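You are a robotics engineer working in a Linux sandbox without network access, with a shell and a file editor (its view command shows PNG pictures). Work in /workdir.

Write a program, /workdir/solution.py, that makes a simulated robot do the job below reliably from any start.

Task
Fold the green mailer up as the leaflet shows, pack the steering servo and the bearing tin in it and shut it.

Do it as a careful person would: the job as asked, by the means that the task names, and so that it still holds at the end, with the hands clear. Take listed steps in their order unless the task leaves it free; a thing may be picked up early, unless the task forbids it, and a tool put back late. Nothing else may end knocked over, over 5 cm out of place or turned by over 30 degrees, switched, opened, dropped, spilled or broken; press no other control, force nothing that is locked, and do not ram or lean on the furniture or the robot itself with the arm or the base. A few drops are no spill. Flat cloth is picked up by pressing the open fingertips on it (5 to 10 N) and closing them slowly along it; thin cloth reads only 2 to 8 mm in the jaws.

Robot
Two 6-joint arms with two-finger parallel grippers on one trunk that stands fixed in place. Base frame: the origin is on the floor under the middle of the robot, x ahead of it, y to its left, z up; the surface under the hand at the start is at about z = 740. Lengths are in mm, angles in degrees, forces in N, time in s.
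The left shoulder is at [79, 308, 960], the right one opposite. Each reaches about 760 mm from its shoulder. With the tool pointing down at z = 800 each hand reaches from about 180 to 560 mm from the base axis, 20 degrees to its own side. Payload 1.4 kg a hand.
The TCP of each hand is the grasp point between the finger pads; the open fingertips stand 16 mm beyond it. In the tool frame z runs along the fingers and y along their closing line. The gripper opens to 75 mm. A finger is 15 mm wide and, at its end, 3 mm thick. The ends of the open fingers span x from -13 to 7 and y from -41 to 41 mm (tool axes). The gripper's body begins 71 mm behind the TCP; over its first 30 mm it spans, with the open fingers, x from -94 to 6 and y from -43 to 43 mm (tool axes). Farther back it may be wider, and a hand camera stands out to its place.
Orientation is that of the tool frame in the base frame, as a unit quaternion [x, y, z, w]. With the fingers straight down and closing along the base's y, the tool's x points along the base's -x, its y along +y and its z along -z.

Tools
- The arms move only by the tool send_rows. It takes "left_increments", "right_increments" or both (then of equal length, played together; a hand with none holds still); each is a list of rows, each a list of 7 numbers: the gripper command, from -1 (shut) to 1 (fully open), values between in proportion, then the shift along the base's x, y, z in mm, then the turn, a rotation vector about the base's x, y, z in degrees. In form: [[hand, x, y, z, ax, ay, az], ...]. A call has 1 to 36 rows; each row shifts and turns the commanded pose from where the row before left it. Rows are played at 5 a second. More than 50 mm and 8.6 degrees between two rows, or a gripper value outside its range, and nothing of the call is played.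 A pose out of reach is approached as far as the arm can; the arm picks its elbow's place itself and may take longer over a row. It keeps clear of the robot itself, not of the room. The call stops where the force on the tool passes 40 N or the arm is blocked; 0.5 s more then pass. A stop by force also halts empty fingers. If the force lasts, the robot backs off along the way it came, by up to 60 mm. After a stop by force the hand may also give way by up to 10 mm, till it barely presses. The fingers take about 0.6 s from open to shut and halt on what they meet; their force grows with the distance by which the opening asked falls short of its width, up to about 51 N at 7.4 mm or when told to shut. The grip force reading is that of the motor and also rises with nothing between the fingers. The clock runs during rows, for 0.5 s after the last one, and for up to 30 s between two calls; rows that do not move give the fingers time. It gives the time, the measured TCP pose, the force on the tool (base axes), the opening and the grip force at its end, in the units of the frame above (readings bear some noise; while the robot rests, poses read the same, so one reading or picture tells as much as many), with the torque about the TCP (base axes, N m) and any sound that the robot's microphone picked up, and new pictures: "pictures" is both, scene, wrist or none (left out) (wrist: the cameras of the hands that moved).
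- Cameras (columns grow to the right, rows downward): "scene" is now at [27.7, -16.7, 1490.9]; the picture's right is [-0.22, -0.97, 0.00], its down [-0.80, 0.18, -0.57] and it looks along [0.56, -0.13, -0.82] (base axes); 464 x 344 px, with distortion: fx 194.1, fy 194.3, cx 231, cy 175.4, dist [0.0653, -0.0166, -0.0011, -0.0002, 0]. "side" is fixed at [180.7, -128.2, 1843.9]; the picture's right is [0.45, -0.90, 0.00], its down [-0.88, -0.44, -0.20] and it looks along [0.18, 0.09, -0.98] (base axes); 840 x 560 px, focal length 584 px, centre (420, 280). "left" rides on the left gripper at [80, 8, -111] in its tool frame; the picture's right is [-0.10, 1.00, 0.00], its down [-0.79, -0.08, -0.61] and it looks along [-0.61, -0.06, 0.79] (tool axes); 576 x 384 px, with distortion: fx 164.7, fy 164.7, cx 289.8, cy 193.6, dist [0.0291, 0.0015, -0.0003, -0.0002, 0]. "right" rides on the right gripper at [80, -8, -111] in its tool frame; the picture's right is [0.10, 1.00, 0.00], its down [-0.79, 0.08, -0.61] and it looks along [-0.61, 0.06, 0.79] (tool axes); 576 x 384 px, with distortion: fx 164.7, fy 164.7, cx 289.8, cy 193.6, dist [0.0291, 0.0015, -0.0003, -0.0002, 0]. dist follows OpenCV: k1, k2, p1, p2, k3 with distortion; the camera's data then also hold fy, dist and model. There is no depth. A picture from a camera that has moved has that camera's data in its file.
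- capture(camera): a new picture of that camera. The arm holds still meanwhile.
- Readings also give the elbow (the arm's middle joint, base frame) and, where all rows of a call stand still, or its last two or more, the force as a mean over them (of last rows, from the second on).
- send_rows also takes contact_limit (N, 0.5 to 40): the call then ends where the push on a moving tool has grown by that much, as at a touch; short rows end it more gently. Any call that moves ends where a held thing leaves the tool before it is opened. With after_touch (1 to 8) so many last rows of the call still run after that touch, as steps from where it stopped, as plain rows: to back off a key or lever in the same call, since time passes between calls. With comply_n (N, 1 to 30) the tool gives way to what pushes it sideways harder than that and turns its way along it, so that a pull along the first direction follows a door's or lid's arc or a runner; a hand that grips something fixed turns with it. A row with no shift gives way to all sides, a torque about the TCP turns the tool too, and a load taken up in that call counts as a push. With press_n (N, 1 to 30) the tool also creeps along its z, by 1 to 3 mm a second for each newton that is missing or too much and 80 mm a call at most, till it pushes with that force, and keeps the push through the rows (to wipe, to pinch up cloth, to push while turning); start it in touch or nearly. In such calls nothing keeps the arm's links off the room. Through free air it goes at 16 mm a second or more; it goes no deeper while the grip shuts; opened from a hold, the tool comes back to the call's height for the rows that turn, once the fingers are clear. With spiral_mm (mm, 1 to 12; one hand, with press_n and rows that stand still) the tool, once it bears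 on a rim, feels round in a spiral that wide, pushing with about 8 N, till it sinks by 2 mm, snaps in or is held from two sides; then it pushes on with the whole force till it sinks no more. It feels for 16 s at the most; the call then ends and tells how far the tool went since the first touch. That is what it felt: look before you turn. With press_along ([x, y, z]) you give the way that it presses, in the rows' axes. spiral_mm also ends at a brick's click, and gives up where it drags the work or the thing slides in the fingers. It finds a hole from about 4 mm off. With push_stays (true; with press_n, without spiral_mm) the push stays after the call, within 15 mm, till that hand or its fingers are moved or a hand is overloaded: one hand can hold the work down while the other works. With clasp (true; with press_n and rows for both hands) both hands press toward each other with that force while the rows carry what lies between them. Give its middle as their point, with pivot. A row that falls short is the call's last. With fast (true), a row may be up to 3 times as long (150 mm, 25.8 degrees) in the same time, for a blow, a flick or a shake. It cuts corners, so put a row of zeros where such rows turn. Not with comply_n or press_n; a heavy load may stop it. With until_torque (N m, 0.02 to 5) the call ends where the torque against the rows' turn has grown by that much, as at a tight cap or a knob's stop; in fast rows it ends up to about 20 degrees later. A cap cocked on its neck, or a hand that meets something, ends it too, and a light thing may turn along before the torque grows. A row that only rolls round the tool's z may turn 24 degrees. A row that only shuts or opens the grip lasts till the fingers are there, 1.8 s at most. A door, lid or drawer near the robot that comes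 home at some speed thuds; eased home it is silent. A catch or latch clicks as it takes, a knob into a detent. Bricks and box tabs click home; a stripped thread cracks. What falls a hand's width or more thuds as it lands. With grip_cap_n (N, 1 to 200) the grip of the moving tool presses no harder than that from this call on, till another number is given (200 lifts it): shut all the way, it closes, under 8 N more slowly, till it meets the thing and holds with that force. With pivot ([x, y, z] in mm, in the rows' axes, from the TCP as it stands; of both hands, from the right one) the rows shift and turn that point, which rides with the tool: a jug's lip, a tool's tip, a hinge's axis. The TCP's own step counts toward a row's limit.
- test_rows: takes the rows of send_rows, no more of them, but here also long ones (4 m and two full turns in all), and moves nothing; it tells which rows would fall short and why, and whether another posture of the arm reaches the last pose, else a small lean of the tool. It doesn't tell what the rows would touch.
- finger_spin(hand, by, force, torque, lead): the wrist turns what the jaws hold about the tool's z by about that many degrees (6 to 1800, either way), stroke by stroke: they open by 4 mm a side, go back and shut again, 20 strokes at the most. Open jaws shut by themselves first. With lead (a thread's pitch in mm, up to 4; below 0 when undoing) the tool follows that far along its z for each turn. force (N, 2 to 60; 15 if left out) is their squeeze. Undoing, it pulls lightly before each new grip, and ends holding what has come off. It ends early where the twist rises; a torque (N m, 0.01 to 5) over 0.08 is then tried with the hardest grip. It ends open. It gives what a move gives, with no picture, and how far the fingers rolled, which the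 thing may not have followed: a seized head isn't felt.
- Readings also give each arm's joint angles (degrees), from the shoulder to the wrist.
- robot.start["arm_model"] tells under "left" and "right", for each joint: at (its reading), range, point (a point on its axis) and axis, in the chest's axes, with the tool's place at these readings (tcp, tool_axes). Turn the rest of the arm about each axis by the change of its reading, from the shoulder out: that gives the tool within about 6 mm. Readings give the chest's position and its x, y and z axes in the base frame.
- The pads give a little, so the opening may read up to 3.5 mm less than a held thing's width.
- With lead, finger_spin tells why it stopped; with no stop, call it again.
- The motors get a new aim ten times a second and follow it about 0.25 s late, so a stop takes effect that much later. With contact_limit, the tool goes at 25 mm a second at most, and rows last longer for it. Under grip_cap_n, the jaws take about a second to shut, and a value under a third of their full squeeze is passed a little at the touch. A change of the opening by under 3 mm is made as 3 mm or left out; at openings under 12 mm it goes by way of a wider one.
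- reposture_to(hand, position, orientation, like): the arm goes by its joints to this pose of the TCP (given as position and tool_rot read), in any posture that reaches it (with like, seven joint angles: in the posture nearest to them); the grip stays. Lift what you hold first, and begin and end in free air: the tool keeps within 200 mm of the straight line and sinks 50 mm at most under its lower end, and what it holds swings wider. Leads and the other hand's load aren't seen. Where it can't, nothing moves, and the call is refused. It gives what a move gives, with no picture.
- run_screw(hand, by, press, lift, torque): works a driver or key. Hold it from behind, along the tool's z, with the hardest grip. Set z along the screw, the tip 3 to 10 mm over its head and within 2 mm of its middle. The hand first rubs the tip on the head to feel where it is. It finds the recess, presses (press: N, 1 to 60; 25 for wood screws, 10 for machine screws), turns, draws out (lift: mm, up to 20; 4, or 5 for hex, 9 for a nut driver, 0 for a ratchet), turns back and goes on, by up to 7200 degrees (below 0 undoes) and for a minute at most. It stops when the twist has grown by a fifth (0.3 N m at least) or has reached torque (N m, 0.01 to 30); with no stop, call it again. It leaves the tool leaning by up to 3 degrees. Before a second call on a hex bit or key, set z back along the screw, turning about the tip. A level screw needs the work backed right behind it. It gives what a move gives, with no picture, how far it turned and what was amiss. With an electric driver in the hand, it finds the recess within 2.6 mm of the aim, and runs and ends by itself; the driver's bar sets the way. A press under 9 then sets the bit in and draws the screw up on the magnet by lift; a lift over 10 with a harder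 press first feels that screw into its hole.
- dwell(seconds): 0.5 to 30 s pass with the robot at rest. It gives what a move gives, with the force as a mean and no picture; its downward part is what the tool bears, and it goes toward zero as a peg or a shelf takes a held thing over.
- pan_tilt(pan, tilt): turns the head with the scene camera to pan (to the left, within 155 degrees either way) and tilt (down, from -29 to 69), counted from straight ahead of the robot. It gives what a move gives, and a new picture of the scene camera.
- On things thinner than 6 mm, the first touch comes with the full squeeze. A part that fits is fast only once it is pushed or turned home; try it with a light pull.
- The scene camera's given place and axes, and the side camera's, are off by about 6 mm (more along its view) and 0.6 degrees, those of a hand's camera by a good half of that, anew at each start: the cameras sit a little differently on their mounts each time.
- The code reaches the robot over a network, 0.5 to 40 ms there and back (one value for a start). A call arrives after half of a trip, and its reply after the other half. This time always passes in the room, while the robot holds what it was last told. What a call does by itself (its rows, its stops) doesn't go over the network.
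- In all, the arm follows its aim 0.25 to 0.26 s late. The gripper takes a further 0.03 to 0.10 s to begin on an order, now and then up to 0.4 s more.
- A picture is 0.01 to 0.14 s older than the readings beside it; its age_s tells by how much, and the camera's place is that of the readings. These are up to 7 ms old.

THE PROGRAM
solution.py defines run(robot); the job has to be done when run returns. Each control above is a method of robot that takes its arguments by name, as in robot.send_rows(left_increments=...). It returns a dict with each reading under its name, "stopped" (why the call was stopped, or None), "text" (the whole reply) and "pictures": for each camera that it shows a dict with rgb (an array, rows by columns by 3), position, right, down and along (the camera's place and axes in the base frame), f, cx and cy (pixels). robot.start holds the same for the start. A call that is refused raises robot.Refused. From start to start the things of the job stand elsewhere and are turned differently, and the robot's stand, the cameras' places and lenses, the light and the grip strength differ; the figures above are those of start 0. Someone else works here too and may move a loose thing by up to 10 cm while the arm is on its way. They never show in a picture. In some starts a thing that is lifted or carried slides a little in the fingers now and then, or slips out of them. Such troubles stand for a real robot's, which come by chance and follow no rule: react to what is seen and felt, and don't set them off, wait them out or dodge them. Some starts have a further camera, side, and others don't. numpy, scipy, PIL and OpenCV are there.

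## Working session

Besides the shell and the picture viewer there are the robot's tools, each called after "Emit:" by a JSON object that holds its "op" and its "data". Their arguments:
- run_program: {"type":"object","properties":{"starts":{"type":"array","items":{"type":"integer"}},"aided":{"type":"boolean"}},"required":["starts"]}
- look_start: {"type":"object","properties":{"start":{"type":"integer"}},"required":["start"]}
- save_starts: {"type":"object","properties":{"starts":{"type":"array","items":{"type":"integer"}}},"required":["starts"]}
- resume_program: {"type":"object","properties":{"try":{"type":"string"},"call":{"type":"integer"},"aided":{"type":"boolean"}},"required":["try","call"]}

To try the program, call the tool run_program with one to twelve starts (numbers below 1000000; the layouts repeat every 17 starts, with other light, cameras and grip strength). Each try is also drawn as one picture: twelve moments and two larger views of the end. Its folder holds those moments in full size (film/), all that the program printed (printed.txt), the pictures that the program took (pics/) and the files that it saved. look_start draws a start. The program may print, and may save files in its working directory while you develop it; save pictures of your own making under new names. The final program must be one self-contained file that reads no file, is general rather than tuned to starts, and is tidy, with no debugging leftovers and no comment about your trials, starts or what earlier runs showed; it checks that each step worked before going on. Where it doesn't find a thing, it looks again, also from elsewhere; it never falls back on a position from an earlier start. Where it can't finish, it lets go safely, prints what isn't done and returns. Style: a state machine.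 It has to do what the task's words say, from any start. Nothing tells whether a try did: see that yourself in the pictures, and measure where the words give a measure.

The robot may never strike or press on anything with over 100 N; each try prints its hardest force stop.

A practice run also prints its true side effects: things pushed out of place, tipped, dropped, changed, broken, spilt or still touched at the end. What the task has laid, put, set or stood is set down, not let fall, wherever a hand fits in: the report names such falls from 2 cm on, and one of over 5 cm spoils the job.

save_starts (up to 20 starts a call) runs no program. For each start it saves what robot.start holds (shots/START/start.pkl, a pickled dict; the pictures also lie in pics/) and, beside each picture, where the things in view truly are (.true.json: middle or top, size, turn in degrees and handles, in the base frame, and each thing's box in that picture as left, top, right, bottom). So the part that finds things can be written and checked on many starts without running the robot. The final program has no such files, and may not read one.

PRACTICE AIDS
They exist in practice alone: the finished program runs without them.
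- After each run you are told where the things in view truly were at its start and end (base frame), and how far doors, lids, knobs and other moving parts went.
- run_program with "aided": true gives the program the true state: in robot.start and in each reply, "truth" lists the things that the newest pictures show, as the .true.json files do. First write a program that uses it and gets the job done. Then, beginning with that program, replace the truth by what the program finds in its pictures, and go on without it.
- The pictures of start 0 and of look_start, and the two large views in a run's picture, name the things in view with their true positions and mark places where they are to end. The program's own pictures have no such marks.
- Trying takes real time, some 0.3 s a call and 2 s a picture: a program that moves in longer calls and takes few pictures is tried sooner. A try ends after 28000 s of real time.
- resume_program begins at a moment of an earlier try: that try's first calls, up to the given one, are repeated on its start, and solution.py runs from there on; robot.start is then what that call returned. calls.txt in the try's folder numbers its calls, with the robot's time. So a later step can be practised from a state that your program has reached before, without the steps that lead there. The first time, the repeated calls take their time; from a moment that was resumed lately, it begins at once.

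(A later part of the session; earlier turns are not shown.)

View /workdir/tmp/a.png

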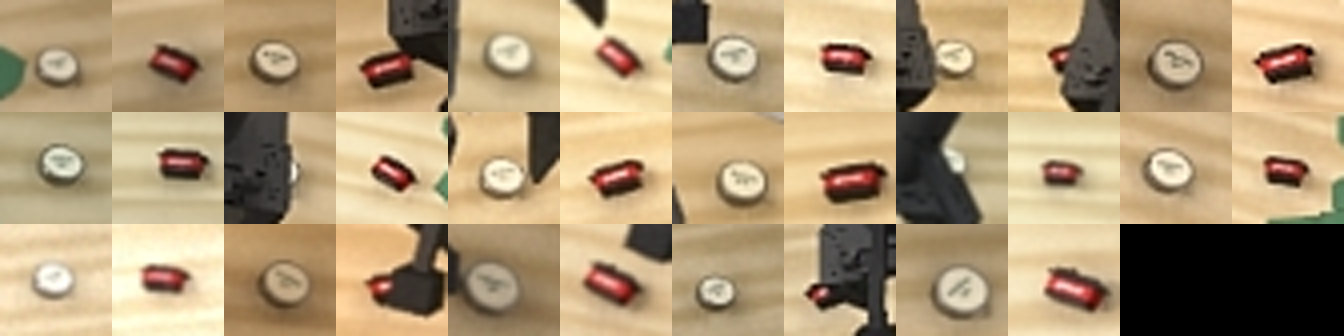

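```bash
cd /workdir && ls && wc -l src/*.py dev/*.py && cat src/a_base.py src/b_card.py src/c_arm.py
```

```text
dev
pics
runs
shots
solution.py
src
start0
tmp
    49 src/a_base.py
   100 src/b_card.py
   107 src/c_arm.py
   184 src/d_sight.py
   182 src/e_rig.py
    58 src/g_job.py
    12 dev/cam.py
    48 dev/dry.py
    21 dev/e1.py
    15 dev/e2.py
    12 dev/e3.py
    24 dev/e4.py
    30 dev/e5.py
    80 dev/fit0.py
    35 dev/geo.py
    55 dev/harness.py
    27 dev/kin.py
     6 dev/lg.py
    82 dev/lib0.py
    68 dev/lib1.py
     9 dev/load.py
     8 dev/mk.py
    61 dev/orient.py
    14 dev/plan.py
    12 dev/replay.py
    24 dev/sheet.py
   301 dev/steps.py
    13 dev/x1.py
    29 dev/x10.py
    31 dev/x11.py
    21 dev/x12.py
    12 dev/x13.py
     4 dev/x14.py
    30 dev/x15.py
     6 dev/x16.py
     4 dev/x17.py
    11 dev/x18.py
     5 dev/x19.py
    26 dev/x2.py
     7 dev/x20.py
     3 dev/x21.py
     7 dev/x22.py
     5 dev/x23.py
     5 dev/x24.py
     4 dev/x25.py
    24 dev/x3.py
    22 dev/x4.py
    22 dev/x5.py
    27 dev/x6.py
    30 dev/x7.py
    30 dev/x8.py
    36 dev/x9.py
  2038 total
from typing import NamedTuple

import cv2
import numpy as np
from numpy.linalg import norm
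from scipy.optimize import least_squares
from scipy.spatial.transform import Rotation

HANDS = ("left", "right")
EX, EY, EZ = np.eye(3)
FIELD = ((0, 900), (-750, 750))  # the part of the room that is searched, in x and y


def vec(*values):
    return np.array(values, float)


def unit(v):
    return np.asarray(v, float) / norm(v)


def skew(v):
    return np.array([[0, -v[2], v[1]], [v[2], 0, -v[0]], [-v[1], v[0], 0]])


def turn(axis, degrees):
    k, a = skew(unit(axis)), np.radians(degrees)
    return np.eye(3) + np.sin(a) * k + (1 - np.cos(a)) * k @ k


def from_rotvec(degrees):
    return Rotation.from_rotvec(np.radians(degrees)).as_matrix()


def to_rotvec(matrix):
    return np.degrees(Rotation.from_matrix(matrix).as_rotvec())


def wrap(degrees):
    return (degrees + 180) % 360 - 180


def frame(z, x):
    """Tool axes with the fingers along z and the camera's side toward x."""
    z = unit(z)
    x = unit(np.asarray(x, float) - z * np.dot(x, z))
    return np.column_stack([x, np.cross(z, x), z])


# ------------------------------------------------------------------ the mailer
# Its own frame: x along the base to the right, y toward the lid, z up from the table.

CARD = 3.0


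def mirrored(half):
    return half + [(-x, y) for x, y in reversed(half)]


def build_panels():
    """name: (parent, point on the crease, crease axis, outline in the flat blank)"""
    corner = [(52.5 + 22 * np.cos(a), 248.5 + 22 * np.sin(a)) for a in np.radians([0, 22, 45, 68, 90])]
    notch = [(10.5, -113), (9.1, -107.8), (5.2, -103.9)]
    panels = {
        "base": (None, (0, 0), EX, mirrored([(90.7, -54), (90.7, 54)])),
        "front": ("base", (0, -54), -EX, mirrored([(0.1, -102.5)] + notch[::-1] + [(87.4, -113), (87.4, -54)])),
        "back": ("base", (0, 54), EX, mirrored([(87.4, 54), (87.4, 113)])),
        "lid": ("back", (0, 113), EX, mirrored([(79.2, 113), (79.2, 217.5)])),
        "tuck": ("lid", (0, 217.5), EX, mirrored([(74.5, 217.5)] + corner)),
    }
    ear = [(87.4, 57), (133, 57), (137, 61), (137, 96), (112, 110), (87.4, 111)]
    wing = [(79.2, 116), (90, 118), (102, 125.5), (115, 139), (129, 160), (129, 193), (79.2, 210.5)]
    for s, side in ((1, "R"), (-1, "L")):
        parts = {
            "outer": ("base", 90.7, [(90.7, -54.5), (149.9, -54.5), (149.9, 54.5), (90.7, 54.5)]),
            "top": ("outer" + side, 149.9, [(149.9, -51), (156.6, -51), (156.6, 51), (149.9, 51)]),
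            "inner": ("top" + side, 156.6, [(156.6, -51), (214, -48), (214, 48), (156.6, 51)]),
            "front_ear": ("front", 87.4, [(x, -y) for x, y in reversed(ear)]),
            "back_ear": ("back", 87.4, ear),
            "wing": ("lid", 79.2, wing),
        }
        for name, (parent, x, outline) in parts.items():
            panels[name + side] = (parent, (s * x, 0), -s * EY, [(s * a, b) for a, b in outline[::s]])
    return panels


PANELS = build_panels()
NAMES = list(PANELS)
CREASES = NAMES[1:]


def lineage(name):
    return [] if name == "base" else lineage(PANELS[name][0]) + [name]


def sample_outline(outline, pitch):
    """Points along an outline and the direction of the edge at each."""
    points, tangents = [], []
    for a, b in zip(outline, outline[1:] + outline[:1]):
        a, b = vec(*a, 0), vec(*b, 0)
        n = max(1, round(norm(b - a) / pitch))
        points += [a + (b - a) * (i + 0.5) / n for i in range(n)]
        tangents += [unit(b - a)] * n
    return np.array(points), np.array(tangents)


def fine_outline(outline):
    points = []
    for a, b in zip(outline, outline[1:] + outline[:1]):
        n = int(np.hypot(b[0] - a[0], b[1] - a[1]) // 25) + 1
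        points += list(np.linspace(vec(*a, 0), vec(*b, 0), n, endpoint=False))
    return np.array(points)


EDGES = {name: sample_outline(panel[3], 4.0) for name, panel in PANELS.items()}
OUTLINES = {name: fine_outline(panel[3]) for name, panel in PANELS.items()}


class Mailer:
    """Where the mailer lies and how far each crease is folded."""

    def __init__(self, origin, yaw, angles=None):
        self.origin, self.yaw = np.array(origin, float), float(yaw)
        self.angles = dict(angles or dict.fromkeys(CREASES, 0.0))

    def copy(self, **angles):
        return Mailer(self.origin, self.yaw, {**self.angles, **angles})

    @property
    def axes(self):
        return turn(EZ, self.yaw)

    def to_world(self, point):
        return np.asarray(point, float) @ self.axes.T + self.origin

    def to_own(self, point):
        return (np.asarray(point, float) - self.origin) @ self.axes

    def placements(self):
        """For each panel the rotation and shift that take the flat blank to the world."""
        placed = {"base": (self.axes, self.origin)}
        for name in CREASES:
            parent, point, axis, _ = PANELS[name]
            rot, shift = placed[parent]
            fold, pivot = turn(axis, self.angles[name]), vec(*point, CARD / 2)
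            placed[name] = (rot @ fold, shift + rot @ (pivot - fold @ pivot))
        return placed


# ------------------------------------------------------------------ the arms

JOINTS = [0, 1, 3, 4, 5, 6]
SOFTNESS = np.degrees(1 / vec(80, 80, 80, 15, 15, 10))  # degrees that a motor gives for each N m
FLEX = vec(0.04, 0.04, 0.04, 0.6, 0.5, 0.6)  # and the joint beyond the motor
DEADBAND = vec(0.37, 1.05, 0.86, 0.95, 0.92, 0.72)  # degrees that a joint trails by friction
BACKLASH = vec(0.2, 0.08, 0.04, 0.07, 0.07, 0.09)
TIP = vec(-1, 0, 16)  # midway between the fingertips, in the tool frame

# How an arm truly stands: joint offsets, sag of joints 2, 4 and 5, shift and tilt of the
# shoulder, shift and turn of the hand's camera. What is expected, and how far it may be off.
ERRORS_EXPECTED = vec(*[0] * 6, 0.07, 0.35, -0.45, 0, 0, 0, 0, -0.2, *[0] * 6)
ERRORS_SPREAD = vec(1, 1, 1, 4, 3, 4, 0.03, 0.2, 0.2, 20, 4, 4, 0.15, 0.2, 3, 3, 3, 0.3, 0.3, 0.3)


def turns(axis, degrees):
    k, a = skew(axis), np.radians(degrees)[:, None, None]
    return np.eye(3) + np.sin(a) * k + (1 - np.cos(a)) * (k @ k)


class Arm:
    """Kinematics of one arm. Joint angles come as rows; poses are those of TIP."""

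    def __init__(self, hand, start):
        model, chest = start["arm_model"][hand], vec(*start["chest position"])
        self.hand = hand
        self.at = vec(*model["at"])[JOINTS]
        self.limits = np.array(model["range"])[JOINTS]
        self.points = np.array(model["point"])[JOINTS] + chest
        self.axes = [unit(a) for a in np.array(model["axis"])[JOINTS]]
        self.tool = Rotation.from_matrix(np.transpose(model["tool_axes"])).as_matrix()
        self.tip = model["tcp"] + chest + self.tool @ TIP
        tip, axes = self.read_pose(start)
        camera = View(start["pictures"][hand])
        self.mount = axes.T @ (camera.position - tip), axes.T @ camera.axes
        self.errors = ERRORS_EXPECTED.copy()

    def read_pose(self, reply):
        axes = Rotation.from_quat(reply[self.hand + "_tool_rot"]).as_matrix()
        return reply[self.hand + "_position"] + axes @ TIP, axes

    def chain(self, q):
        """Tip, tool axes, and each joint's place and axis for an arm without errors."""
        rot, shift = np.tile(np.eye(3), (len(q), 1, 1)), np.zeros((len(q), 3))
        places, axes = [], []
        for point, axis, angle in zip(self.points, self.axes, (q - self.at).T):
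            places.append(rot @ point + shift)
            axes.append(rot @ axis)
            rot = rot @ turns(axis, angle)
            shift = places[-1] - rot @ point
        return rot @ self.tip + shift, rot @ self.tool, np.stack(places, 1), np.stack(axes, 1)

    def unchain(self, tips, tools):
        """Joint angles for poses of an arm without errors, and the room left to the joints' ends."""
        q = np.tile(vec(0, 35, 85, 55, 90, 0), (len(tips), 1))
        out = tips - 150 * tools[:, :, 2] - self.points[0]
        q[:, 0] = np.degrees(np.arctan2(out[:, 1], out[:, 0])) * self.axes[0][2]
        for _ in range(60):
            tip, tool, places, axes = self.chain(q)
            miss = np.hstack([tips - tip, 200 * np.radians(to_rotvec(tools @ tool.transpose(0, 2, 1)))])
            if abs(miss).max() < 0.01:
                break
            jac = np.concatenate([np.cross(axes, tip[:, None] - places), 200 * axes], 2)
            normal = jac @ jac.transpose(0, 2, 1) + 25 * np.eye(6)
            step = np.degrees(np.linalg.solve(normal, jac @ miss[..., None]))[..., 0]
            q += step / np.maximum(1, abs(step).max(1, keepdims=True) / 20)
        q[:, 5] = wrap(q[:, 5])
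        room = np.minimum(q - self.limits[:, 0], self.limits[:, 1] - q).min(1)
        return q, np.where(abs(miss).max(1) < 0.5, room, -99)

    def sag(self, q):
        tip, tool, places, axes = self.chain(q)
        middles = np.concatenate([(places[:, 1:5] + places[:, 2:]) / 2, (tip + tool @ vec(-40, 0, -106))[:, None]], 1)
        weights = vec(1.5, 1, 0.45, 0.4, 0.7)[:, None] * -9.81e-3 * EZ
        bent = np.zeros_like(q)
        for j, give in zip((1, 3, 4), self.errors[6:9]):
            moment = np.cross(middles[:, j - 1:] - places[:, j, None], weights[j - 1:]).sum(1)
            bent[:, j] = give * (moment * axes[:, j]).sum(1)
        return bent

    def shoulder(self):
        tilt = from_rotvec([*self.errors[12:14], 0])
        return tilt, self.errors[9:12] + self.points[0] - tilt @ self.points[0]

    def pose(self, q):
        """Where the hand truly is at these motor angles."""
        tip, tool, _, _ = self.chain(q + self.errors[:6] + self.sag(q))
        tilt, shift = self.shoulder()
        return tip @ tilt.T + shift, tilt @ tool

    def camera(self, q):
        tip, tool = self.pose(q)
        return tip + tool @ (self.mount[0] + self.errors[14:17]), tool @ from_rotvec(self.errors[17:]) @ self.mount[1]

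    def solve(self, tips, tools):
        """Motor angles that truly put the hand at these poses, and the room left to the joints' ends."""
        tilt, shift = self.shoulder()
        q, room = self.unchain((np.array(tips) - shift) @ tilt, tilt.T @ np.array(tools))
        q = q - self.errors[:6] - self.sag(q)
        return q, np.where(room > -99, np.minimum(q - self.limits[:, 0], self.limits[:, 1] - q).min(1), room)

    def torques(self, q, loads):
        """What each joint has to exert, in N m, for the tip to exert these forces and moments."""
        tip, _, places, axes = self.chain(q)
        return (np.concatenate([np.cross(axes, tip[:, None] - places), axes], 2) @ loads[..., None])[..., 0] / 1000
```

```bash
cd /workdir && cat src/d_sight.py src/g_job.py
```

```text
# ------------------------------------------------------------------ seeing

class View:
    """A picture with its camera."""

    def __init__(self, picture):
        self.position = np.array(picture["position"], float)
        self.axes = Rotation.from_matrix(np.transpose([picture[k] for k in ("right", "down", "along")])).as_matrix()
        self.focal = vec(picture["f"], picture.get("fy", picture["f"]))
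        self.centre = vec(picture["cx"], picture["cy"])
        self.dist = np.array(picture.get("dist", np.zeros(5)), float)
        self.rgb = picture["rgb"].astype(np.float32)
        self.size = vec(*self.rgb.shape[1::-1])
        soft = cv2.GaussianBlur(self.rgb, (0, 0), 0.8)
        total = soft.sum(-1) + 25
        self.green = (soft[..., 1] - soft[..., 0]) / total
        self.warm = (soft[..., 0] - soft[..., 2]) / total
        self.red = self.rgb[..., 0].copy()

    def project(self, points):
        own = (points - self.position) @ self.axes
        flat = own[..., :2] / np.maximum(own[..., 2:], 5)
        r2 = np.minimum((flat * flat).sum(-1, keepdims=True), 6)
        k1, k2, p1, p2, _ = self.dist
        bent = flat * (1 + k1 * r2 + k2 * r2 * r2 + 2 * (flat @ vec(p2, p1))[..., None]) + r2 * vec(p2, p1)
        return np.clip(bent * self.focal + self.centre, -4000, 4000)

    def shows(self, points, margin=3):
        pixels = self.project(points)
        own = (points - self.position) @ self.axes
        inside = ((pixels > margin) & (pixels < self.size - 1 - margin)).all(-1)
        return inside & (own[..., 2] > 20) & (np.hypot(own[..., 0], own[..., 1]) < 2.2 * own[..., 2])

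    def gradient(self, points, normals):
        """Pixels that each point's image moves along its normal for a millimetre along x, y and z."""
        here = self.project(points)
        return np.stack([((self.project(points + 0.1 * e) - here) * normals).sum(1) * 10 for e in np.eye(3)], 1)


def sample(image, pixels):
    return cv2.remap(image, pixels.astype(np.float32), None, cv2.INTER_LINEAR, borderValue=0)


def cover(mailer, view):
    """The pixels that the mailer covers, at twice the picture's size."""
    mask = np.zeros((int(view.size[1] * 2), int(view.size[0] * 2)), np.uint8)
    for name, (rot, shift) in mailer.placements().items():
        faces = [view.project((OUTLINES[name] + z * EZ) @ rot.T + shift) for z in (0, CARD)]
        a, b = [np.round((face * 2 + 0.5) * 8).astype(np.int32) for face in faces]
        for polygon in [a, b, *np.stack([a, np.roll(a, 1, 0), np.roll(b, 1, 0), b], 1)]:
            cv2.fillPoly(mask, [polygon], 255, shift=3)
    return mask


def silhouette(mailer, view):
    """Points on the mailer's outline in the picture: panel, place, pixel and outward normal."""
    mask, found = cover(mailer, view), []
    for index, (name, (rot, shift)) in enumerate(mailer.placements().items()):
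        points, tangents = EDGES[name]
        low, tangents = points @ rot.T + shift, tangents @ rot.T
        high = low + CARD * rot[:, 2]
        at_low, at_high = view.project(low), view.project(high)
        normals = (view.project(low + 0.5 * tangents) - at_low)[:, ::-1] * [1, -1]
        normals /= norm(normals, axis=1, keepdims=True) + 1e-9
        outward = view.project(low + 0.5 * np.cross(tangents, rot[:, 2])) - at_low
        normals *= np.sign((outward * normals).sum(1, keepdims=True))
        upper = ((at_high - at_low) * normals).sum(1, keepdims=True) > 0
        places, pixels = np.where(upper, high, low), np.where(upper, at_high, at_low)
        beyond = pixels[:, None] + normals[:, None] * vec(1.2, 2.5, 4)[:, None]
        keep = view.shows(places) & (sample(mask, beyond * 2 + 0.5) < 60).all(1)
        found.append((np.full(keep.sum(), index), places[keep], pixels[keep], normals[keep]))
    return [np.concatenate(part) for part in zip(*found)]


def find_outline(view, pixels, normals, reach):
    """How far along each normal green card gives way to the table, and whether it does."""
    steps = np.arange(-reach - 3, reach + 3.01, 0.5)
    line = pixels[:, None] + normals[:, None] * steps[:, None]
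    green, warm, red = [sample(image, line) for image in (view.green, view.warm, view.red)]
    card, table = green > 0.025, (green < 0) & (warm > 0.05)
    c = np.arange(6, len(steps) - 6)
    rise = red[:, c + 1] - red[:, c - 1]
    edge = (card[:, c - 6] | card[:, c - 4]) & table[:, c + 4] & table[:, c + 6]
    edge &= (rise >= np.roll(rise, 1, 1)) & (rise >= np.roll(rise, -1, 1))
    edge &= (rise > 0.2 * (red[:, c + 5] - red[:, c - 5])) & (red[:, c + 5] > 1.25 * red[:, c - 5])
    nearest = c[np.where(edge, abs(steps[c]), 1e3).argmin(1)]
    window = red[np.arange(len(pixels))[:, None], nearest[:, None] + np.arange(-5, 6)]
    dark, light = window[:, :2].mean(1, keepdims=True), window[:, -2:].mean(1, keepdims=True)
    share = np.clip((window[:, 2:-2] - dark) / np.maximum(light - dark, 1), 0, 1)
    return steps[nearest] + 1.75 - 0.5 * share.sum(1), edge.any(1)


def robust_step(jacobian, misses, scale, spread, drift):
    """A Gauss-Newton step that discounts outliers. The unknowns are already drift from their expected values."""
    prior, step = np.diag(1 / spread**2), np.zeros(len(spread))
    for widen in (3, 1, 1, 1, 1):
        weights = 0.25 / (scale**2 + ((misses - jacobian @ step) / widen) ** 2)
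        information = jacobian.T @ (jacobian * weights[:, None]) + prior
        step = np.linalg.solve(information, jacobian.T @ (weights * misses) - prior @ drift)
    return step, information


def place_camera(mailer, view, reaches):
    """Moves the view's camera till the mailer's outline fits. Gives the fit's covariance, or None."""
    position, axes, drift = view.position, view.axes, np.zeros(7)
    for reach in reaches:
        _, places, pixels, normals = silhouette(mailer, view)
        if len(places) < 60:
            return None
        misses, seen = find_outline(view, pixels, normals, reach)
        places, misses = places[seen], misses[seen] - drift[6]
        gradient = view.gradient(places, normals[seen])
        jacobian = np.hstack([-gradient, -np.radians(np.cross(places - view.position, gradient)), np.ones((len(places), 1))])
        step, information = robust_step(jacobian, misses, max(0.5, reach / 6), vec(15, 15, 15, 4, 4, 4, 0.3), drift)
        drift += step
        view.position, view.axes = position + drift[:3], from_rotvec(drift[3:6]) @ axes
    if (abs(misses - jacobian @ step) < 0.7).sum() < max(100, 0.7 * len(misses)):
        return None
    return np.linalg.inv(information)[:6, :6]


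def levers(mailer, panels, places, creases):
    """How each place moves with the mailer's x, y and yaw and with each of these creases."""
    placed = mailer.placements()
    moves = [np.broadcast_to(EX, places.shape), np.broadcast_to(EY, places.shape), np.radians(np.cross(EZ, places - mailer.origin))]
    for name in creases:
        rot, shift = placed[name]
        _, point, axis, _ = PANELS[name]
        carried = np.array([name in lineage(other) for other in NAMES])[panels]
        moves.append(np.radians(np.cross(rot @ axis, places - rot @ vec(*point, CARD / 2) - shift)) * carried[:, None])
    return np.stack(moves, 2)


def track(mailer, views, creases=(), reaches=(20, 14, 10, 6, 4, 3, 3)):
    """Fits the mailer's place and the angles of these creases to the views."""
    own = 3 + len(creases)
    spread = np.concatenate([vec(15, 15, 6), np.full(len(creases), 15.0)] + [vec(0.7, 0.7, 0.7, 0.15, 0.15, 0.15, 0.3)] * len(views))
    drift, fitted = np.zeros(len(spread)), mailer
    for reach in reaches:
        blocks, all_misses = [], []
        for i, view in enumerate(views):
            panels, places, pixels, normals = silhouette(fitted, view)
            if not len(places):
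                continue
            misses, seen = find_outline(view, pixels, normals, reach)
            panels, places, gradient = panels[seen], places[seen], view.gradient(places[seen], normals[seen])
            block, camera = np.zeros((len(places), len(spread))), slice(own + 7 * i, own + 7 * i + 7)
            block[:, :own] = (gradient[:, None] @ levers(fitted, panels, places, creases))[:, 0]
            block[:, camera] = np.hstack([-gradient, -np.radians(np.cross(places - view.position, gradient)), np.ones((len(places), 1))])
            blocks.append(block)
            all_misses.append(misses[seen] - block[:, camera] @ drift[camera])
        step, information = robust_step(np.vstack(blocks), np.concatenate(all_misses), max(0.5, reach / 6), spread, drift)
        drift += step
        fitted = Mailer(mailer.origin + vec(*drift[:2], 0), mailer.yaw + drift[2], mailer.angles)
        for name, change in zip(creases, drift[3:]):
            fitted.angles[name] += change
    return fitted


def top_view(view, image, height, pitch):
    """The image laid out on the level plane at that height: rows along x, columns along y."""
    grid = np.stack(np.meshgrid(np.arange(*FIELD[0], pitch), np.arange(*FIELD[1], pitch), [height], indexing="ij"), -1)[:, :, 0]
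    pixels = np.where(view.shows(grid, 0)[..., None], view.project(grid), -9)
    return sample(image, pixels)


def find_blank(view, table):
    """The flat blank's rough place, and the share of it that shows green."""
    pitch, half = 5, 62
    evidence = (view.green > 0.025).astype(np.float32) - ((view.green < 0) & (view.warm > 0.05))
    plan = np.pad(top_view(view, evidence, table + CARD, pitch), half)
    best = (-np.inf,)
    for yaw in range(-180, 180, 3):
        shape = np.zeros((2 * half + 1,) * 2, np.uint8)
        for outline in OUTLINES.values():
            cells = (outline @ turn(EZ, yaw).T)[:, 1::-1] / pitch + half
            cv2.fillPoly(shape, [np.round(cells * 8).astype(np.int32)], 1, shift=3)
        pattern = (2.0 * shape - cv2.dilate(shape, np.ones((7, 7)))).astype(np.float32)
        _, score, _, (column, row) = cv2.minMaxLoc(cv2.matchTemplate(plan, pattern, cv2.TM_CCORR))
        best = max(best, (score / abs(pattern).sum(), yaw, row, column))
    score, yaw, row, column = best
    return Mailer([FIELD[0][0] + row * pitch, FIELD[1][0] + column * pitch, table], yaw), score


# ------------------------------------------------------------------ the job

TABLE = 740.0

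# Where a hand looks at the blank from: ahead of, outward of and above its middle; the fingers'
# slope ahead and inward; the camera's bearing from the robot's side outward.
LOOKOUTS = [(-40, 60, 150, 0, 0, 30), (-20, -30, 80, 0.1, 0.3, 70), (-60, 120, 80, 0.1, 0.8, 90),
            (0, 130, 90, 0, 0.9, 0), (-70, 100, 100, 0.1, -0.3, -20), (-70, 0, 80, 0.8, 0.1, 30),
            (10, 40, 120, 0.3, -0.2, 110), (20, 120, 150, 0.6, 0.5, 120), (-30, 70, 70, 0.2, 0.2, 50)]


def posture(side, ahead, inward, bearing):
    """Tool axes for the left (side 1) or right (side -1) hand."""
    return frame([ahead, -side * inward, -1], turn(EZ, -side * bearing) @ -EX)


class Job:
    def __init__(self, robot):
        self.rig = Rig(robot)
        self.left, self.right = self.rig.hands.values()
        self.mailer = None

    def park(self, *hands):
        paths = {}
        for hand in hands:
            tip, _ = hand.aimed()
            home = vec(240, 420 * hand.side, TABLE + 210)
            paths[hand] = [Way(vec(*tip[:2], max(tip[2], TABLE + 80))), Way(home, posture(hand.side, 0, 0, 0))]
        self.rig.move(paths, pace=45)

    def learn_arms(self):
        rig = self.rig
        self.park(self.left, self.right)
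        scene = rig.survey()
        blank, score = find_blank(scene, TABLE)
        self.mailer, sightings = blank, []
        for hand in (self.left, self.right):
            count = 0
            for ahead, out, up, *lean in LOOKOUTS:
                spot = vec(np.clip(blank.origin[0], 330, 450) + ahead, blank.origin[1] + hand.side * out, TABLE + up)
                way = Way(spot, posture(hand.side, *lean), 75)
                if not hand.reaches([way], 10):
                    continue
                rig.move({hand: [way, Way(rows=2)]}, pace=45)
                view = rig.look(hand)
                view.position = blank.to_world(self.mailer.to_own(view.position))
                view.axes = blank.axes @ self.mailer.axes.T @ view.axes
                covariance = place_camera(blank, view, (28, 20, 14, 10, 6, 4, 3, 3))
                if covariance is not None:
                    sightings.append((hand, hand.angles, view, covariance))
                    count += 1
                    if count == 2:
                        self.mailer, _ = calibrate((self.left, self.right), sightings, blank)
            self.park(hand)
        self.mailer, miss = calibrate((self.left, self.right), sightings, blank)
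        print(len(sightings), miss, self.mailer.origin, self.mailer.yaw, self.left.errors, self.right.errors)
```

```bash
cd /workdir && cat src/e_rig.py
```

```text
# ------------------------------------------------------------------ moving

class Trouble(Exception):
    """A step went wrong; the hands have to get clear and the scene be looked at anew."""


def load(force, lever=(0, 0, 0)):
    """Force and moment about TIP of a force that the hand exerts at lever from TIP."""
    return np.concatenate([force, np.cross(lever, force)])


class Way(NamedTuple):
    """A waypoint of TIP. What is left out stays as it was; push is the force, or load, that the hand is to exert."""
    tip: object = None
    tool: object = None
    opening: object = None
    push: object = None
    rows: object = None


class Hand(Arm):
    """An arm with what it was last told. Commands lead the aim by the joints' friction and by the push."""

    def __init__(self, hand, start):
        super().__init__(hand, start)
        self.side = 1 if hand == "left" else -1
        self.usual_lead = np.zeros(6)
        self.opening = start[hand + "_gripper_width"]
        self.restart(start)

    def restart(self, reply):
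        self.sent = self.read_pose(reply)
        self.heading, self.lead, self.push = np.zeros(6), np.zeros(6), np.zeros(6)
        self.read(reply)
        self.aim = self.motors.copy()

    def read(self, reply):
        tip, tool = self.read_pose(reply)
        self.motors = self.unchain(tip[None], tool[None])[0][0]
        self.width, self.force = reply[self.hand + "_gripper_width"], vec(*reply[self.hand + "_wrist_force"])

    @property
    def angles(self):
        return self.motors - BACKLASH * self.heading - FLEX * self.torques(self.motors[None], self.push[None])[0]

    def now(self):
        return [part[0] for part in self.pose(self.angles[None])]

    def aimed(self):
        return [part[0] for part in self.pose(self.aim[None])]

    def reaches(self, ways, room=2):
        return self.solve([w.tip for w in ways], [w.tool for w in ways])[1].min() > room

    def trace(self, ways, pace, swing):
        """Joint angles, opening and push for each row of a way through these waypoints."""
        (tip, tool), opening, push, steps = self.aimed(), self.opening, self.push, []
        for way in ways:
            shift = np.zeros(3) if way.tip is None else way.tip - tip
            twist = np.zeros(3) if way.tool is None else to_rotvec(way.tool @ tool.T)
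            widen = 0 if way.opening is None else way.opening - opening
            press = np.zeros(6) if way.push is None else np.pad(way.push, (0, 6 - len(way.push))) - push
            rows = way.rows or int(max(norm(shift) / pace, norm(twist) / swing, abs(widen) / 25, norm(press[:3]) / 5)) + 1
            for share in np.arange(1, rows + 1) / rows:
                steps.append((tip + share * shift, from_rotvec(share * twist) @ tool, opening + share * widen, push + share * press))
            tip, tool, opening, push = steps[-1]
        tips, tools, openings, pushes = map(np.array, zip(*steps))
        q, room = self.solve(tips, tools)
        if room.min() < 0:
            raise Trouble(f"the {self.hand} hand can't reach {tips[room.argmin()].round()}")
        return q, openings, pushes

    def command(self, q, openings, pushes):
        """Rows for send_rows that take the joints along q."""
        leads = []
        for target in q:
            travel = target - self.aim
            self.heading = np.clip(self.heading + travel / 0.2, -1, 1)
            self.lead = self.usual_lead + (self.lead - self.usual_lead) * np.exp(-abs(travel) / 3)
            self.aim = target
            leads.append(self.lead + (DEADBAND + BACKLASH) * self.heading)
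        commanded = np.clip(q + leads + (SOFTNESS + FLEX) * self.torques(q, pushes), self.limits[:, 0] + 0.7, self.limits[:, 1] - 0.7)
        rows = []
        for tip, tool, opening in zip(*self.chain(commanded)[:2], openings):
            shift = tip - self.sent[0] - (tool - self.sent[1]) @ TIP
            rows.append([opening / 37.5 - 1, *shift, *to_rotvec(tool @ self.sent[1].T)])
            self.sent = tip, tool
        self.opening, self.push = openings[-1], pushes[-1]
        return np.array(rows)

    def mend(self):
        """Changes the leads so that each joint makes up what it lacks of its aim."""
        lack = self.aim - self.angles
        lacking = abs(lack) > 0.07
        onward = lacking & (np.sign(lack) * self.heading > 0.9)
        self.usual_lead += 0.15 * lack * (abs(self.heading) > 0.9)
        self.lead += lack * np.where(onward, 1, 0.4 * lacking)
        self.heading = np.where(lacking, np.sign(lack), self.heading)


class Rig:
    """Both hands and the cameras."""

    def __init__(self, robot):
        self.robot = robot
        self.hands = {name: Hand(name, robot.start) for name in HANDS}

    def take(self, reply):
        for hand in self.hands.values():
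            hand.read(reply)
        short = [value for key, value in reply.items() if "out of reach" in key]
        if reply["stopped"] or short:
            for hand in self.hands.values():
                hand.restart(reply)
            raise Trouble(reply["stopped"] or short[0])

    def move(self, paths, pace=30, swing=7, **options):
        """Takes each hand of paths through its waypoints, at so many millimetres and degrees a row."""
        traces = {hand: hand.trace(ways, pace, swing) for hand, ways in paths.items()}
        count = max(len(q) for q, _, _ in traces.values())
        rows = np.array([hand.command(*[np.concatenate([part, part[[-1] * (count - len(part))]]) for part in trace])
                         for hand, trace in traces.items()])
        splits = np.maximum(norm(rows[..., 1:4], axis=2) / 49, norm(rows[..., 4:], axis=2) / 8.4).max(0).astype(int) + 1
        rows[..., 1:] /= splits[:, None]
        rows = np.repeat(rows, splits, 1)
        for first in range(0, rows.shape[1], 36):
            parts = {hand.hand + "_increments": part[first:first + 36].tolist() for hand, part in zip(traces, rows)}
            self.take(self.robot.send_rows(**parts, **options))

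    def settle(self, hands, within=1.5):
        """Brings hands that are in free air right onto their aims."""
        self.move({hand: [Way(rows=1)] for hand in hands})
        for _ in range(4):
            off = [hand for hand in hands if norm(hand.now()[0] - hand.aimed()[0]) > within]
            if not off:
                return
            for hand in off:
                hand.mend()
            self.move({hand: [Way(rows=2)] for hand in off})

    def wait(self, seconds):
        self.take(self.robot.dwell(seconds=seconds))

    def look(self, hand):
        view = View(self.robot.capture(camera=hand.hand)["pictures"][hand.hand])
        view.position, view.axes = [part[0] for part in hand.camera(hand.angles[None])]
        return view

    def survey(self):
        return View(self.robot.capture(camera="scene")["pictures"]["scene"])


def calibrate(hands, sightings, mailer):
    """Fits the arms' errors and the blank's place to sightings: hand, joint angles, view and covariance.

    Each sighting's camera was fitted to the blank as it lies in mailer. Gives the blank and the typical miss."""
    size = len(ERRORS_EXPECTED)
    slack = np.diag(vec(0.5, 0.5, 0.5, 0.1, 0.1, 0.1) ** 2)
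    groups = []
    for hand in hands:
        own = [s for s in sightings if s[0] is hand]
        if own:
            groups.append((hand, np.array([s[1] for s in own]), mailer.to_own([s[2].position for s in own]),
                           mailer.axes.T @ np.array([s[2].axes for s in own]),
                           np.array([np.linalg.inv(np.linalg.cholesky(s[3] + slack)) for s in own])))

    def moved(x):
        return Mailer(mailer.origin + x[-4:-1] * vec(10, 10, 1), mailer.yaw + 1.5 * x[-1])

    def misses(x):
        blank, parts = moved(x), []
        for i, (hand, q, positions, axes, whiten) in enumerate(groups):
            hand.errors = ERRORS_EXPECTED + ERRORS_SPREAD * x[i * size:(i + 1) * size]
            position, rot = hand.camera(q)
            miss = np.hstack([blank.to_world(positions) - position, to_rotvec(blank.axes @ axes @ rot.transpose(0, 2, 1))])
            parts.append((whiten @ miss[..., None]).ravel())
        return np.concatenate(parts + [x])

    x = least_squares(misses, np.zeros(len(groups) * size + 4), method="lm", xtol=1e-4).x
    return moved(x), np.sqrt(np.mean(misses(x)[:-len(x)] ** 2))
```

```bash
cd /workdir && cat dev/lib1.py dev/harness.py dev/mk.py dev/dry.py
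```

```text
DRY=False; EXPECT={}
def expect(w,m): EXPECT[id(w)]=(w,m); return w
def lean(self, hand, ahead, inward, bearing):
    return turn(EZ, self.mailer.yaw + 90) @ posture(hand.side, np.tan(np.radians(ahead)), np.tan(np.radians(inward)), bearing)
def press_down(self, spots, force, opening=0):
    rig = self.rig
    rig.move({h: [eased(h,vec(*h.aimed()[0][:2],max(h.aimed()[0][2],p[2]+85)),h.aimed()[1]),eased(h,p + 85 * EZ, tool)._replace(opening=opening)] for h, (p, tool) in spots.items()}, pace=45)
    rig.move({h: [Way(p + 8 * EZ, tool, rows=5), Way(rows=1)] for h, (p, tool) in spots.items()})
    rig.settle(list(spots), 2.5)
    rig.move({h: [Way(p, rows=2), Way(push=-force * EZ), Way(rows=1)] for h, (p, tool) in spots.items()})
def lift_off(self, *hands, height=80):
    self.rig.move({h: [Way(push=np.zeros(3), rows=4), Way(h.aimed()[0] + 10 * EZ, rows=2), Way(h.aimed()[0] + height * EZ)] for h in hands})
def drag(self, spots, goal, force=9):
    m = self.mailer
    press_down(self, spots, force)
    rows = int(max(norm(goal.origin - m.origin) / 10, abs(goal.yaw - m.yaw) / 4)) + 2
    poses = [Mailer(m.origin + s * (goal.origin - m.origin), m.yaw + s * (goal.yaw - m.yaw)) for s in np.linspace(0, 1, rows)]
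    paths = {}
    for h, (p, tool) in spots.items():
        line = [pose.to_world(m.to_own(p)) for pose in poses]
        paths[h] = [Way(b, push=force * (0.55 * unit(b - a) - EZ), rows=1) for a, b in zip(line, line[1:])]
        paths[h].insert(0, Way(push=paths[h][0].push, rows=2))
    self.rig.move(paths)
    lift_off(self, *spots)
    self.mailer = Mailer(goal.origin, goal.yaw, m.angles)
def refit(self, hands, creases=(), tag=''):
    views=[self.rig.look(h) for h in hands]
    old=self.mailer; self.mailer=m=track(old,views,creases); t=self.rig.robot.true_mailer()
    print('  fit',tag,'moved',fmt(m.origin-old.origin),'%.1f'%(m.yaw-old.yaw),'err',fmt(m.origin-t.origin),'%.1f'%(m.yaw-t.yaw),' '.join('%s %.0f>%.1f(%.1f)'%(c,old.angles[c],m.angles[c],t.angles[c]) for c in creases))
def on(self, panel, x, y, z=0, **angles):
    rot, shift = self.mailer.copy(**angles).placements()[panel]
    return rot @ vec(x, y, z) + shift
def cheat(job):
    tap=job.rig.robot; tap.capture(camera='scene'); t=tap.true_mailer(); job.mailer=Mailer(t.origin+vec(-7,4,.4),t.yaw,t.angles)
def finger(tool,d,opening):
    "shift from the trailing finger's pad to TIP"
    return tool[:,1]*np.sign(tool[:,1]@d)*opening/2
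def crease_of(m,name):
    rot,shift=m.placements()[PANELS[name][0]]; return rot@vec(*PANELS[name][1],CARD/2)+shift, rot@PANELS[name][2]
LENGTH=dict(front=175,back=175,lid=158,tuck=149,outer=109,top=102,inner=102,front_ear=54,back_ear=54,wing=94)
def resist(name,a):
    return LENGTH[name.rstrip('RL')]*1.3*np.radians(.45*a+4)
def stand_off(tool,n):
    return 6*abs(tool[:,0]@n)+3*abs(tool[:,1]@n)
def arc(job,crease,panel,x,y,tool,angles,gain=1,gap=0):
    m=job.mailer; P,axis=crease_of(m,crease); ws=[]
    for a in angles:
        rot,shift=m.copy(**{crease:a}).placements()[panel]; c=rot@vec(x,y,0)+shift; n=rot[:,2]
        t=tool(a) if callable(tool) else tool
        r=np.cross(c-P,n)@axis; tip=c-n*(stand_off(t,n)+gap); tip[2]=max(tip[2],TABLE+1+stand_off(t,EZ))
        ws.append(expect(Way(tip,t,push=gain*n*resist(crease,a)/r,rows=1),m.copy(**{crease:a})))
    return ws
def rep(job,t,*hands):
    tap=job.rig.robot; m=job.mailer; out=''
    for h in hands:
        tap.capture(camera=h.hand); tip,tool=h.now()
        out+=' %s%s e%s r%s F%s w%.0f'%(h.hand[0].upper(),fmt(m.to_own(tip)),fmt((tip-h.aimed()[0])@m.axes),fmt(to_rotvec(tool@h.aimed()[1].T)@m.axes),fmt(h.force@m.axes),h.width)
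    if not hands: tap.capture(camera='scene')
    print(tap.n,t,out,'|',tap.ang())
def eased(h,tip,tool):
    out=unit((tip-h.points[0])*vec(1,1,0))
    for a in range(0,45,4):
        t=turn(np.cross(out,EZ),a)@tool
        if h.reaches([Way(tip,t)],7): return Way(tip,t)
    return Way(tip,tool)
def goto(job,h,tip,tool,opening,high=100,back=40):
    p0,t0=h.aimed(); q=tip-back*tool[:,2]; z=max(TABLE+high,q[2])
    job.rig.move({h:[eased(h,vec(*p0[:2],max(z,p0[2])),t0),eased(h,vec(*q[:2],z),tool)._replace(opening=opening),Way(q,tool),Way(tip,rows=4),Way(rows=1)]},pace=40); job.rig.settle([h])
# ---- dev harness
import pickle,base64,zlib,traceback,time as _time
np.set_printoptions(precision=1,suppress=True,linewidth=170)
def fmt(v): return '('+','.join('%.0f'%x for x in v)+')'
def short(n): return ''.join({'right':'R','left':'L','wall':'','lid':'lid','flap':''}.get(w,w) for w in n[13:].split())
class Tap:
    def __init__(s,robot):
        s.r=robot; s.start=robot.start; s.Refused=robot.Refused; s.n=0; s.log=[]; s.truth={}; s.tag=''; s.eat(robot.start,'start')
    def eat(s,r,name):
        for x in r.get('truth') or []: s.truth[x['name']]=x
        for p in r.get('pictures',{}).values(): pass
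        s.log.append(dict(n=s.n,tag=s.tag,name=name,r=r))
    def __getattr__(s,name):
        if name.startswith('__'): raise AttributeError(name)
        def f(**k):
            r=getattr(s.r,name)(**k); s.n+=1; s.eat(r,name); [print('   sound',s.n,k,v) for k,v in r.items() if k!='text' and ('sound' in k or 'hear' in k or 'click' in k+str(v)[:200])]; return r
        return f
    def ang(s):
        m=s.truth.get('green mailer')
        last=s.__dict__.setdefault('last',{}); ch={n:t['now'] for n,t in s.truth.items() if 'now' in t and abs(t['now']-last.get(n,0))>1.5}; last.update(ch)
        return ' '.join('%s=%.0f'%(short(n),v) for n,v in ch.items())+(' M%s %.0f t%.0f'%(fmt(m['centre']),m['yaw'],m['tilt']) if m else '')
    def true_mailer(s):
        m=s.truth['green mailer']; o=Mailer([*m['centre'][:2],740],m['yaw'])
        for n,t in s.truth.items():
            if 'now' in t:
                w=n[13:].replace('wall top','top').replace(' wall','').replace('lid wing','wing').replace(' flap','').split()
                k='_'.join(w[1:])+w[0][0].upper() if w[0] in('left','right') else w[0]
                o.angles[k]=t['now']
        return o
def checkpoint(job,name):
    tap=job.rig.robot; job.rig.robot=None
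    pickle.dump(pickle.dumps((tap.n,tap.truth,job)),open('ck_%03d_%s.pkl'%(tap.n,name),'wb')); job.rig.robot=tap
class _U(pickle.Unpickler):
    def find_class(s,mod,name): return globals()[name] if name in('Job','Rig','Hand','Mailer','View','Way','Thing') else super().find_class(mod,name)
def show(job,tag='',cams=(),hands=None):
    tap=job.rig.robot; tap.tag=tag; m=job.mailer; out=''
    for c in cams: tap.capture(camera=c)
    for h in hands or job.rig.hands.values():
        tip=h.now()[0]
        if m.to_own(tip)[2]<190 and norm(m.to_own(tip)[:2])<300: out+=' %s%s e%s F%s w%.0f'%(h.hand[0].upper(),fmt(m.to_own(tip)),fmt((tip-h.aimed()[0])@m.axes),fmt(h.force@m.axes),h.width)
    print(tap.n,tag,out,'|',tap.ang() if cams else '')
def run(robot):
    import io,sys,types
    tap=Tap(robot)
    try:
        mod=types.ModuleType('sol'); sys.modules['sol']=mod
        for c in (Job,Rig,Hand,Mailer,View,Way)+((Thing,) if 'Thing' in globals() else ()): c.__module__='sol'; setattr(mod,c.__name__,c)
        if RES:
            tap.n,tap.truth,job=_U(io.BytesIO(zlib.decompress(base64.b64decode(RES)))).load(); job.rig.robot=tap; tap.log[0]['n']=tap.n
        if RES:
            for h in job.rig.hands.values(): h.push=np.pad(h.push,(0,6-len(h.push)))
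        else: job=Job(tap)
        experiment(job)
    except Exception: traceback.print_exc(file=sys.stdout)
    finally: pickle.dump(tap.log,open('log.pkl','wb'))
"""mk.py exp.py [run checkpoint-call]: builds solution.py from src + harness + experiment"""
import sys,glob,pickle,base64,zlib
pre='RES=None\n'
if len(sys.argv)>2:
    f=glob.glob('/workdir/runs/%s*/ck_%03d_*'%(sys.argv[2].zfill(3),int(sys.argv[3])))[0]; print(f)
    pre='RES=%r\n'%base64.b64encode(zlib.compress(pickle.load(open(f,'rb'))))
src=''.join(open(f).read() for f in sorted(glob.glob('/workdir/src/*.py')) if 'z_run' not in f)
open('/workdir/solution.py','w').write(src+pre+open('/workdir/dev/harness.py').read()+open('/workdir/dev/lib1.py').read()+open('/workdir/dev/steps.py').read()+open('/workdir/dev/'+sys.argv[1]).read())
"""dry.py [-v]: runs solution.py's experiment without the robot, printing tight clearances for each move"""
import sys,io,traceback
exec(compile(open('/workdir/solution.py').read(),'solution.py','exec')); exec(open('/workdir/dev/geo.py').read())
DRY=True
class Fake:
    n=0; truth={}; log=[{}]
    def __getattr__(s,k): return lambda **a: {}
def where():
    st=[f for f in traceback.extract_stack() if f.filename=='solution.py']; return '>'.join(f.name for f in st[1:][-3:])+':%d'%st[-1].lineno
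def dry_move(self,paths,pace=30,swing=7,**o):
    tr={};ms=None
    for h,ways in paths.items():
        tr[h]=h.trace(ways,pace,swing)
        if any(id(w) in EXPECT for w in ways):
            ms=[];cur=JOB.mailer
            for i,w in enumerate(ways):
                cur=EXPECT.get(id(w),(0,cur))[1]; ms+=[cur]*(len(h.trace(ways[:i+1],pace,swing)[0])-len(ms))
    n=max(len(t[0]) for t in tr.values()); worst={}
    def note(k,v,i):
        if v<worst.get(k,(1e9,))[0]: worst[k]=(v,i)
    for i in range(n):
        m=JOB.mailer if ms is None else ms[min(i,len(ms)-1)]; cl={}
        for h in self.hands.values():
            q,op,pu=[a[min(i,len(a)-1)] for a in tr[h]] if h in tr else (h.aim,h.opening,h.push)
            tip,tool=[a[0] for a in h.pose(q[None])]
            qc=q+(SOFTNESS+FLEX)*h.torques(q[None],pu[None])[0]; tc,Rc=[a[0] for a in h.chain(qc[None])[:2]]
            cl[h]=cloud(h,tc,Rc,op); s=h.hand[0].upper()
            if h in tr:
                rm=np.minimum(qc-h.limits[:,0],h.limits[:,1]-qc); note(s+'.J%d'%(rm.argmin()+1),rm.min(),i); note(s+'.body',body_gap(cl[h]),i)
            c=cloud(h,tip,tool,op); hh=np.r_[hand_pts(tip,tool,op)[1],np.full(11,300)]
            note(s+'.table',((c[0][:,2]-c[1]-740)[hh>25]).min(),i)
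            for nm,(R_,t) in m.placements().items():
                if all(abs(m.angles[k])<1 for k in lineage(nm)): continue
                d=poly_dist((c[0]-t)@R_,PANELS[nm][3])-c[1]; note(s+'.'+nm,d[hh>25].min(),i); note(s+'.tip-'+nm,d[hh<=25].min(),i)
        note('pair',pair_gap(*cl.values()),i)
    for h,t in tr.items(): h.aim,h.opening,h.push=t[0][-1],t[1][-1],t[2][-1]; h.motors=h.aim+FLEX*h.torques(h.aim[None],h.push[None])[0]; h.heading=np.zeros(6)
    lim=lambda k: 45 if k=='pair' else 25 if 'body' in k else 5 if '.J' in k else (3 if '-v' in sys.argv else -1) if 'tip' in k else 8
    bad=['%s %.0f@%d'%(k,v,i) for k,(v,i) in worst.items() if v<lim(k)]
    if bad: print('  ',where(),'n%d'%n,'; '.join(bad))
Rig.move=dry_move; Rig.settle=Rig.wait=lambda *a,**k:None
checkpoint=cheat=refit=show=lambda *a,**k:None
def rep(job,t,*h):
    if '-q' not in sys.argv: print(t)
import types; mod=types.ModuleType('sol'); sys.modules['sol']=mod
_,_,JOB=_U(io.BytesIO(zlib.decompress(base64.b64decode(RES)))).load(); JOB.rig.robot=Fake()
for h in JOB.rig.hands.values(): h.push=np.pad(h.push,(0,6-len(h.push)))
try: experiment(JOB)
except Trouble as e: print('TROUBLE',e,[ (f.name,f.lineno) for f in traceback.extract_tb(e.__traceback__)][1:-2])
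```

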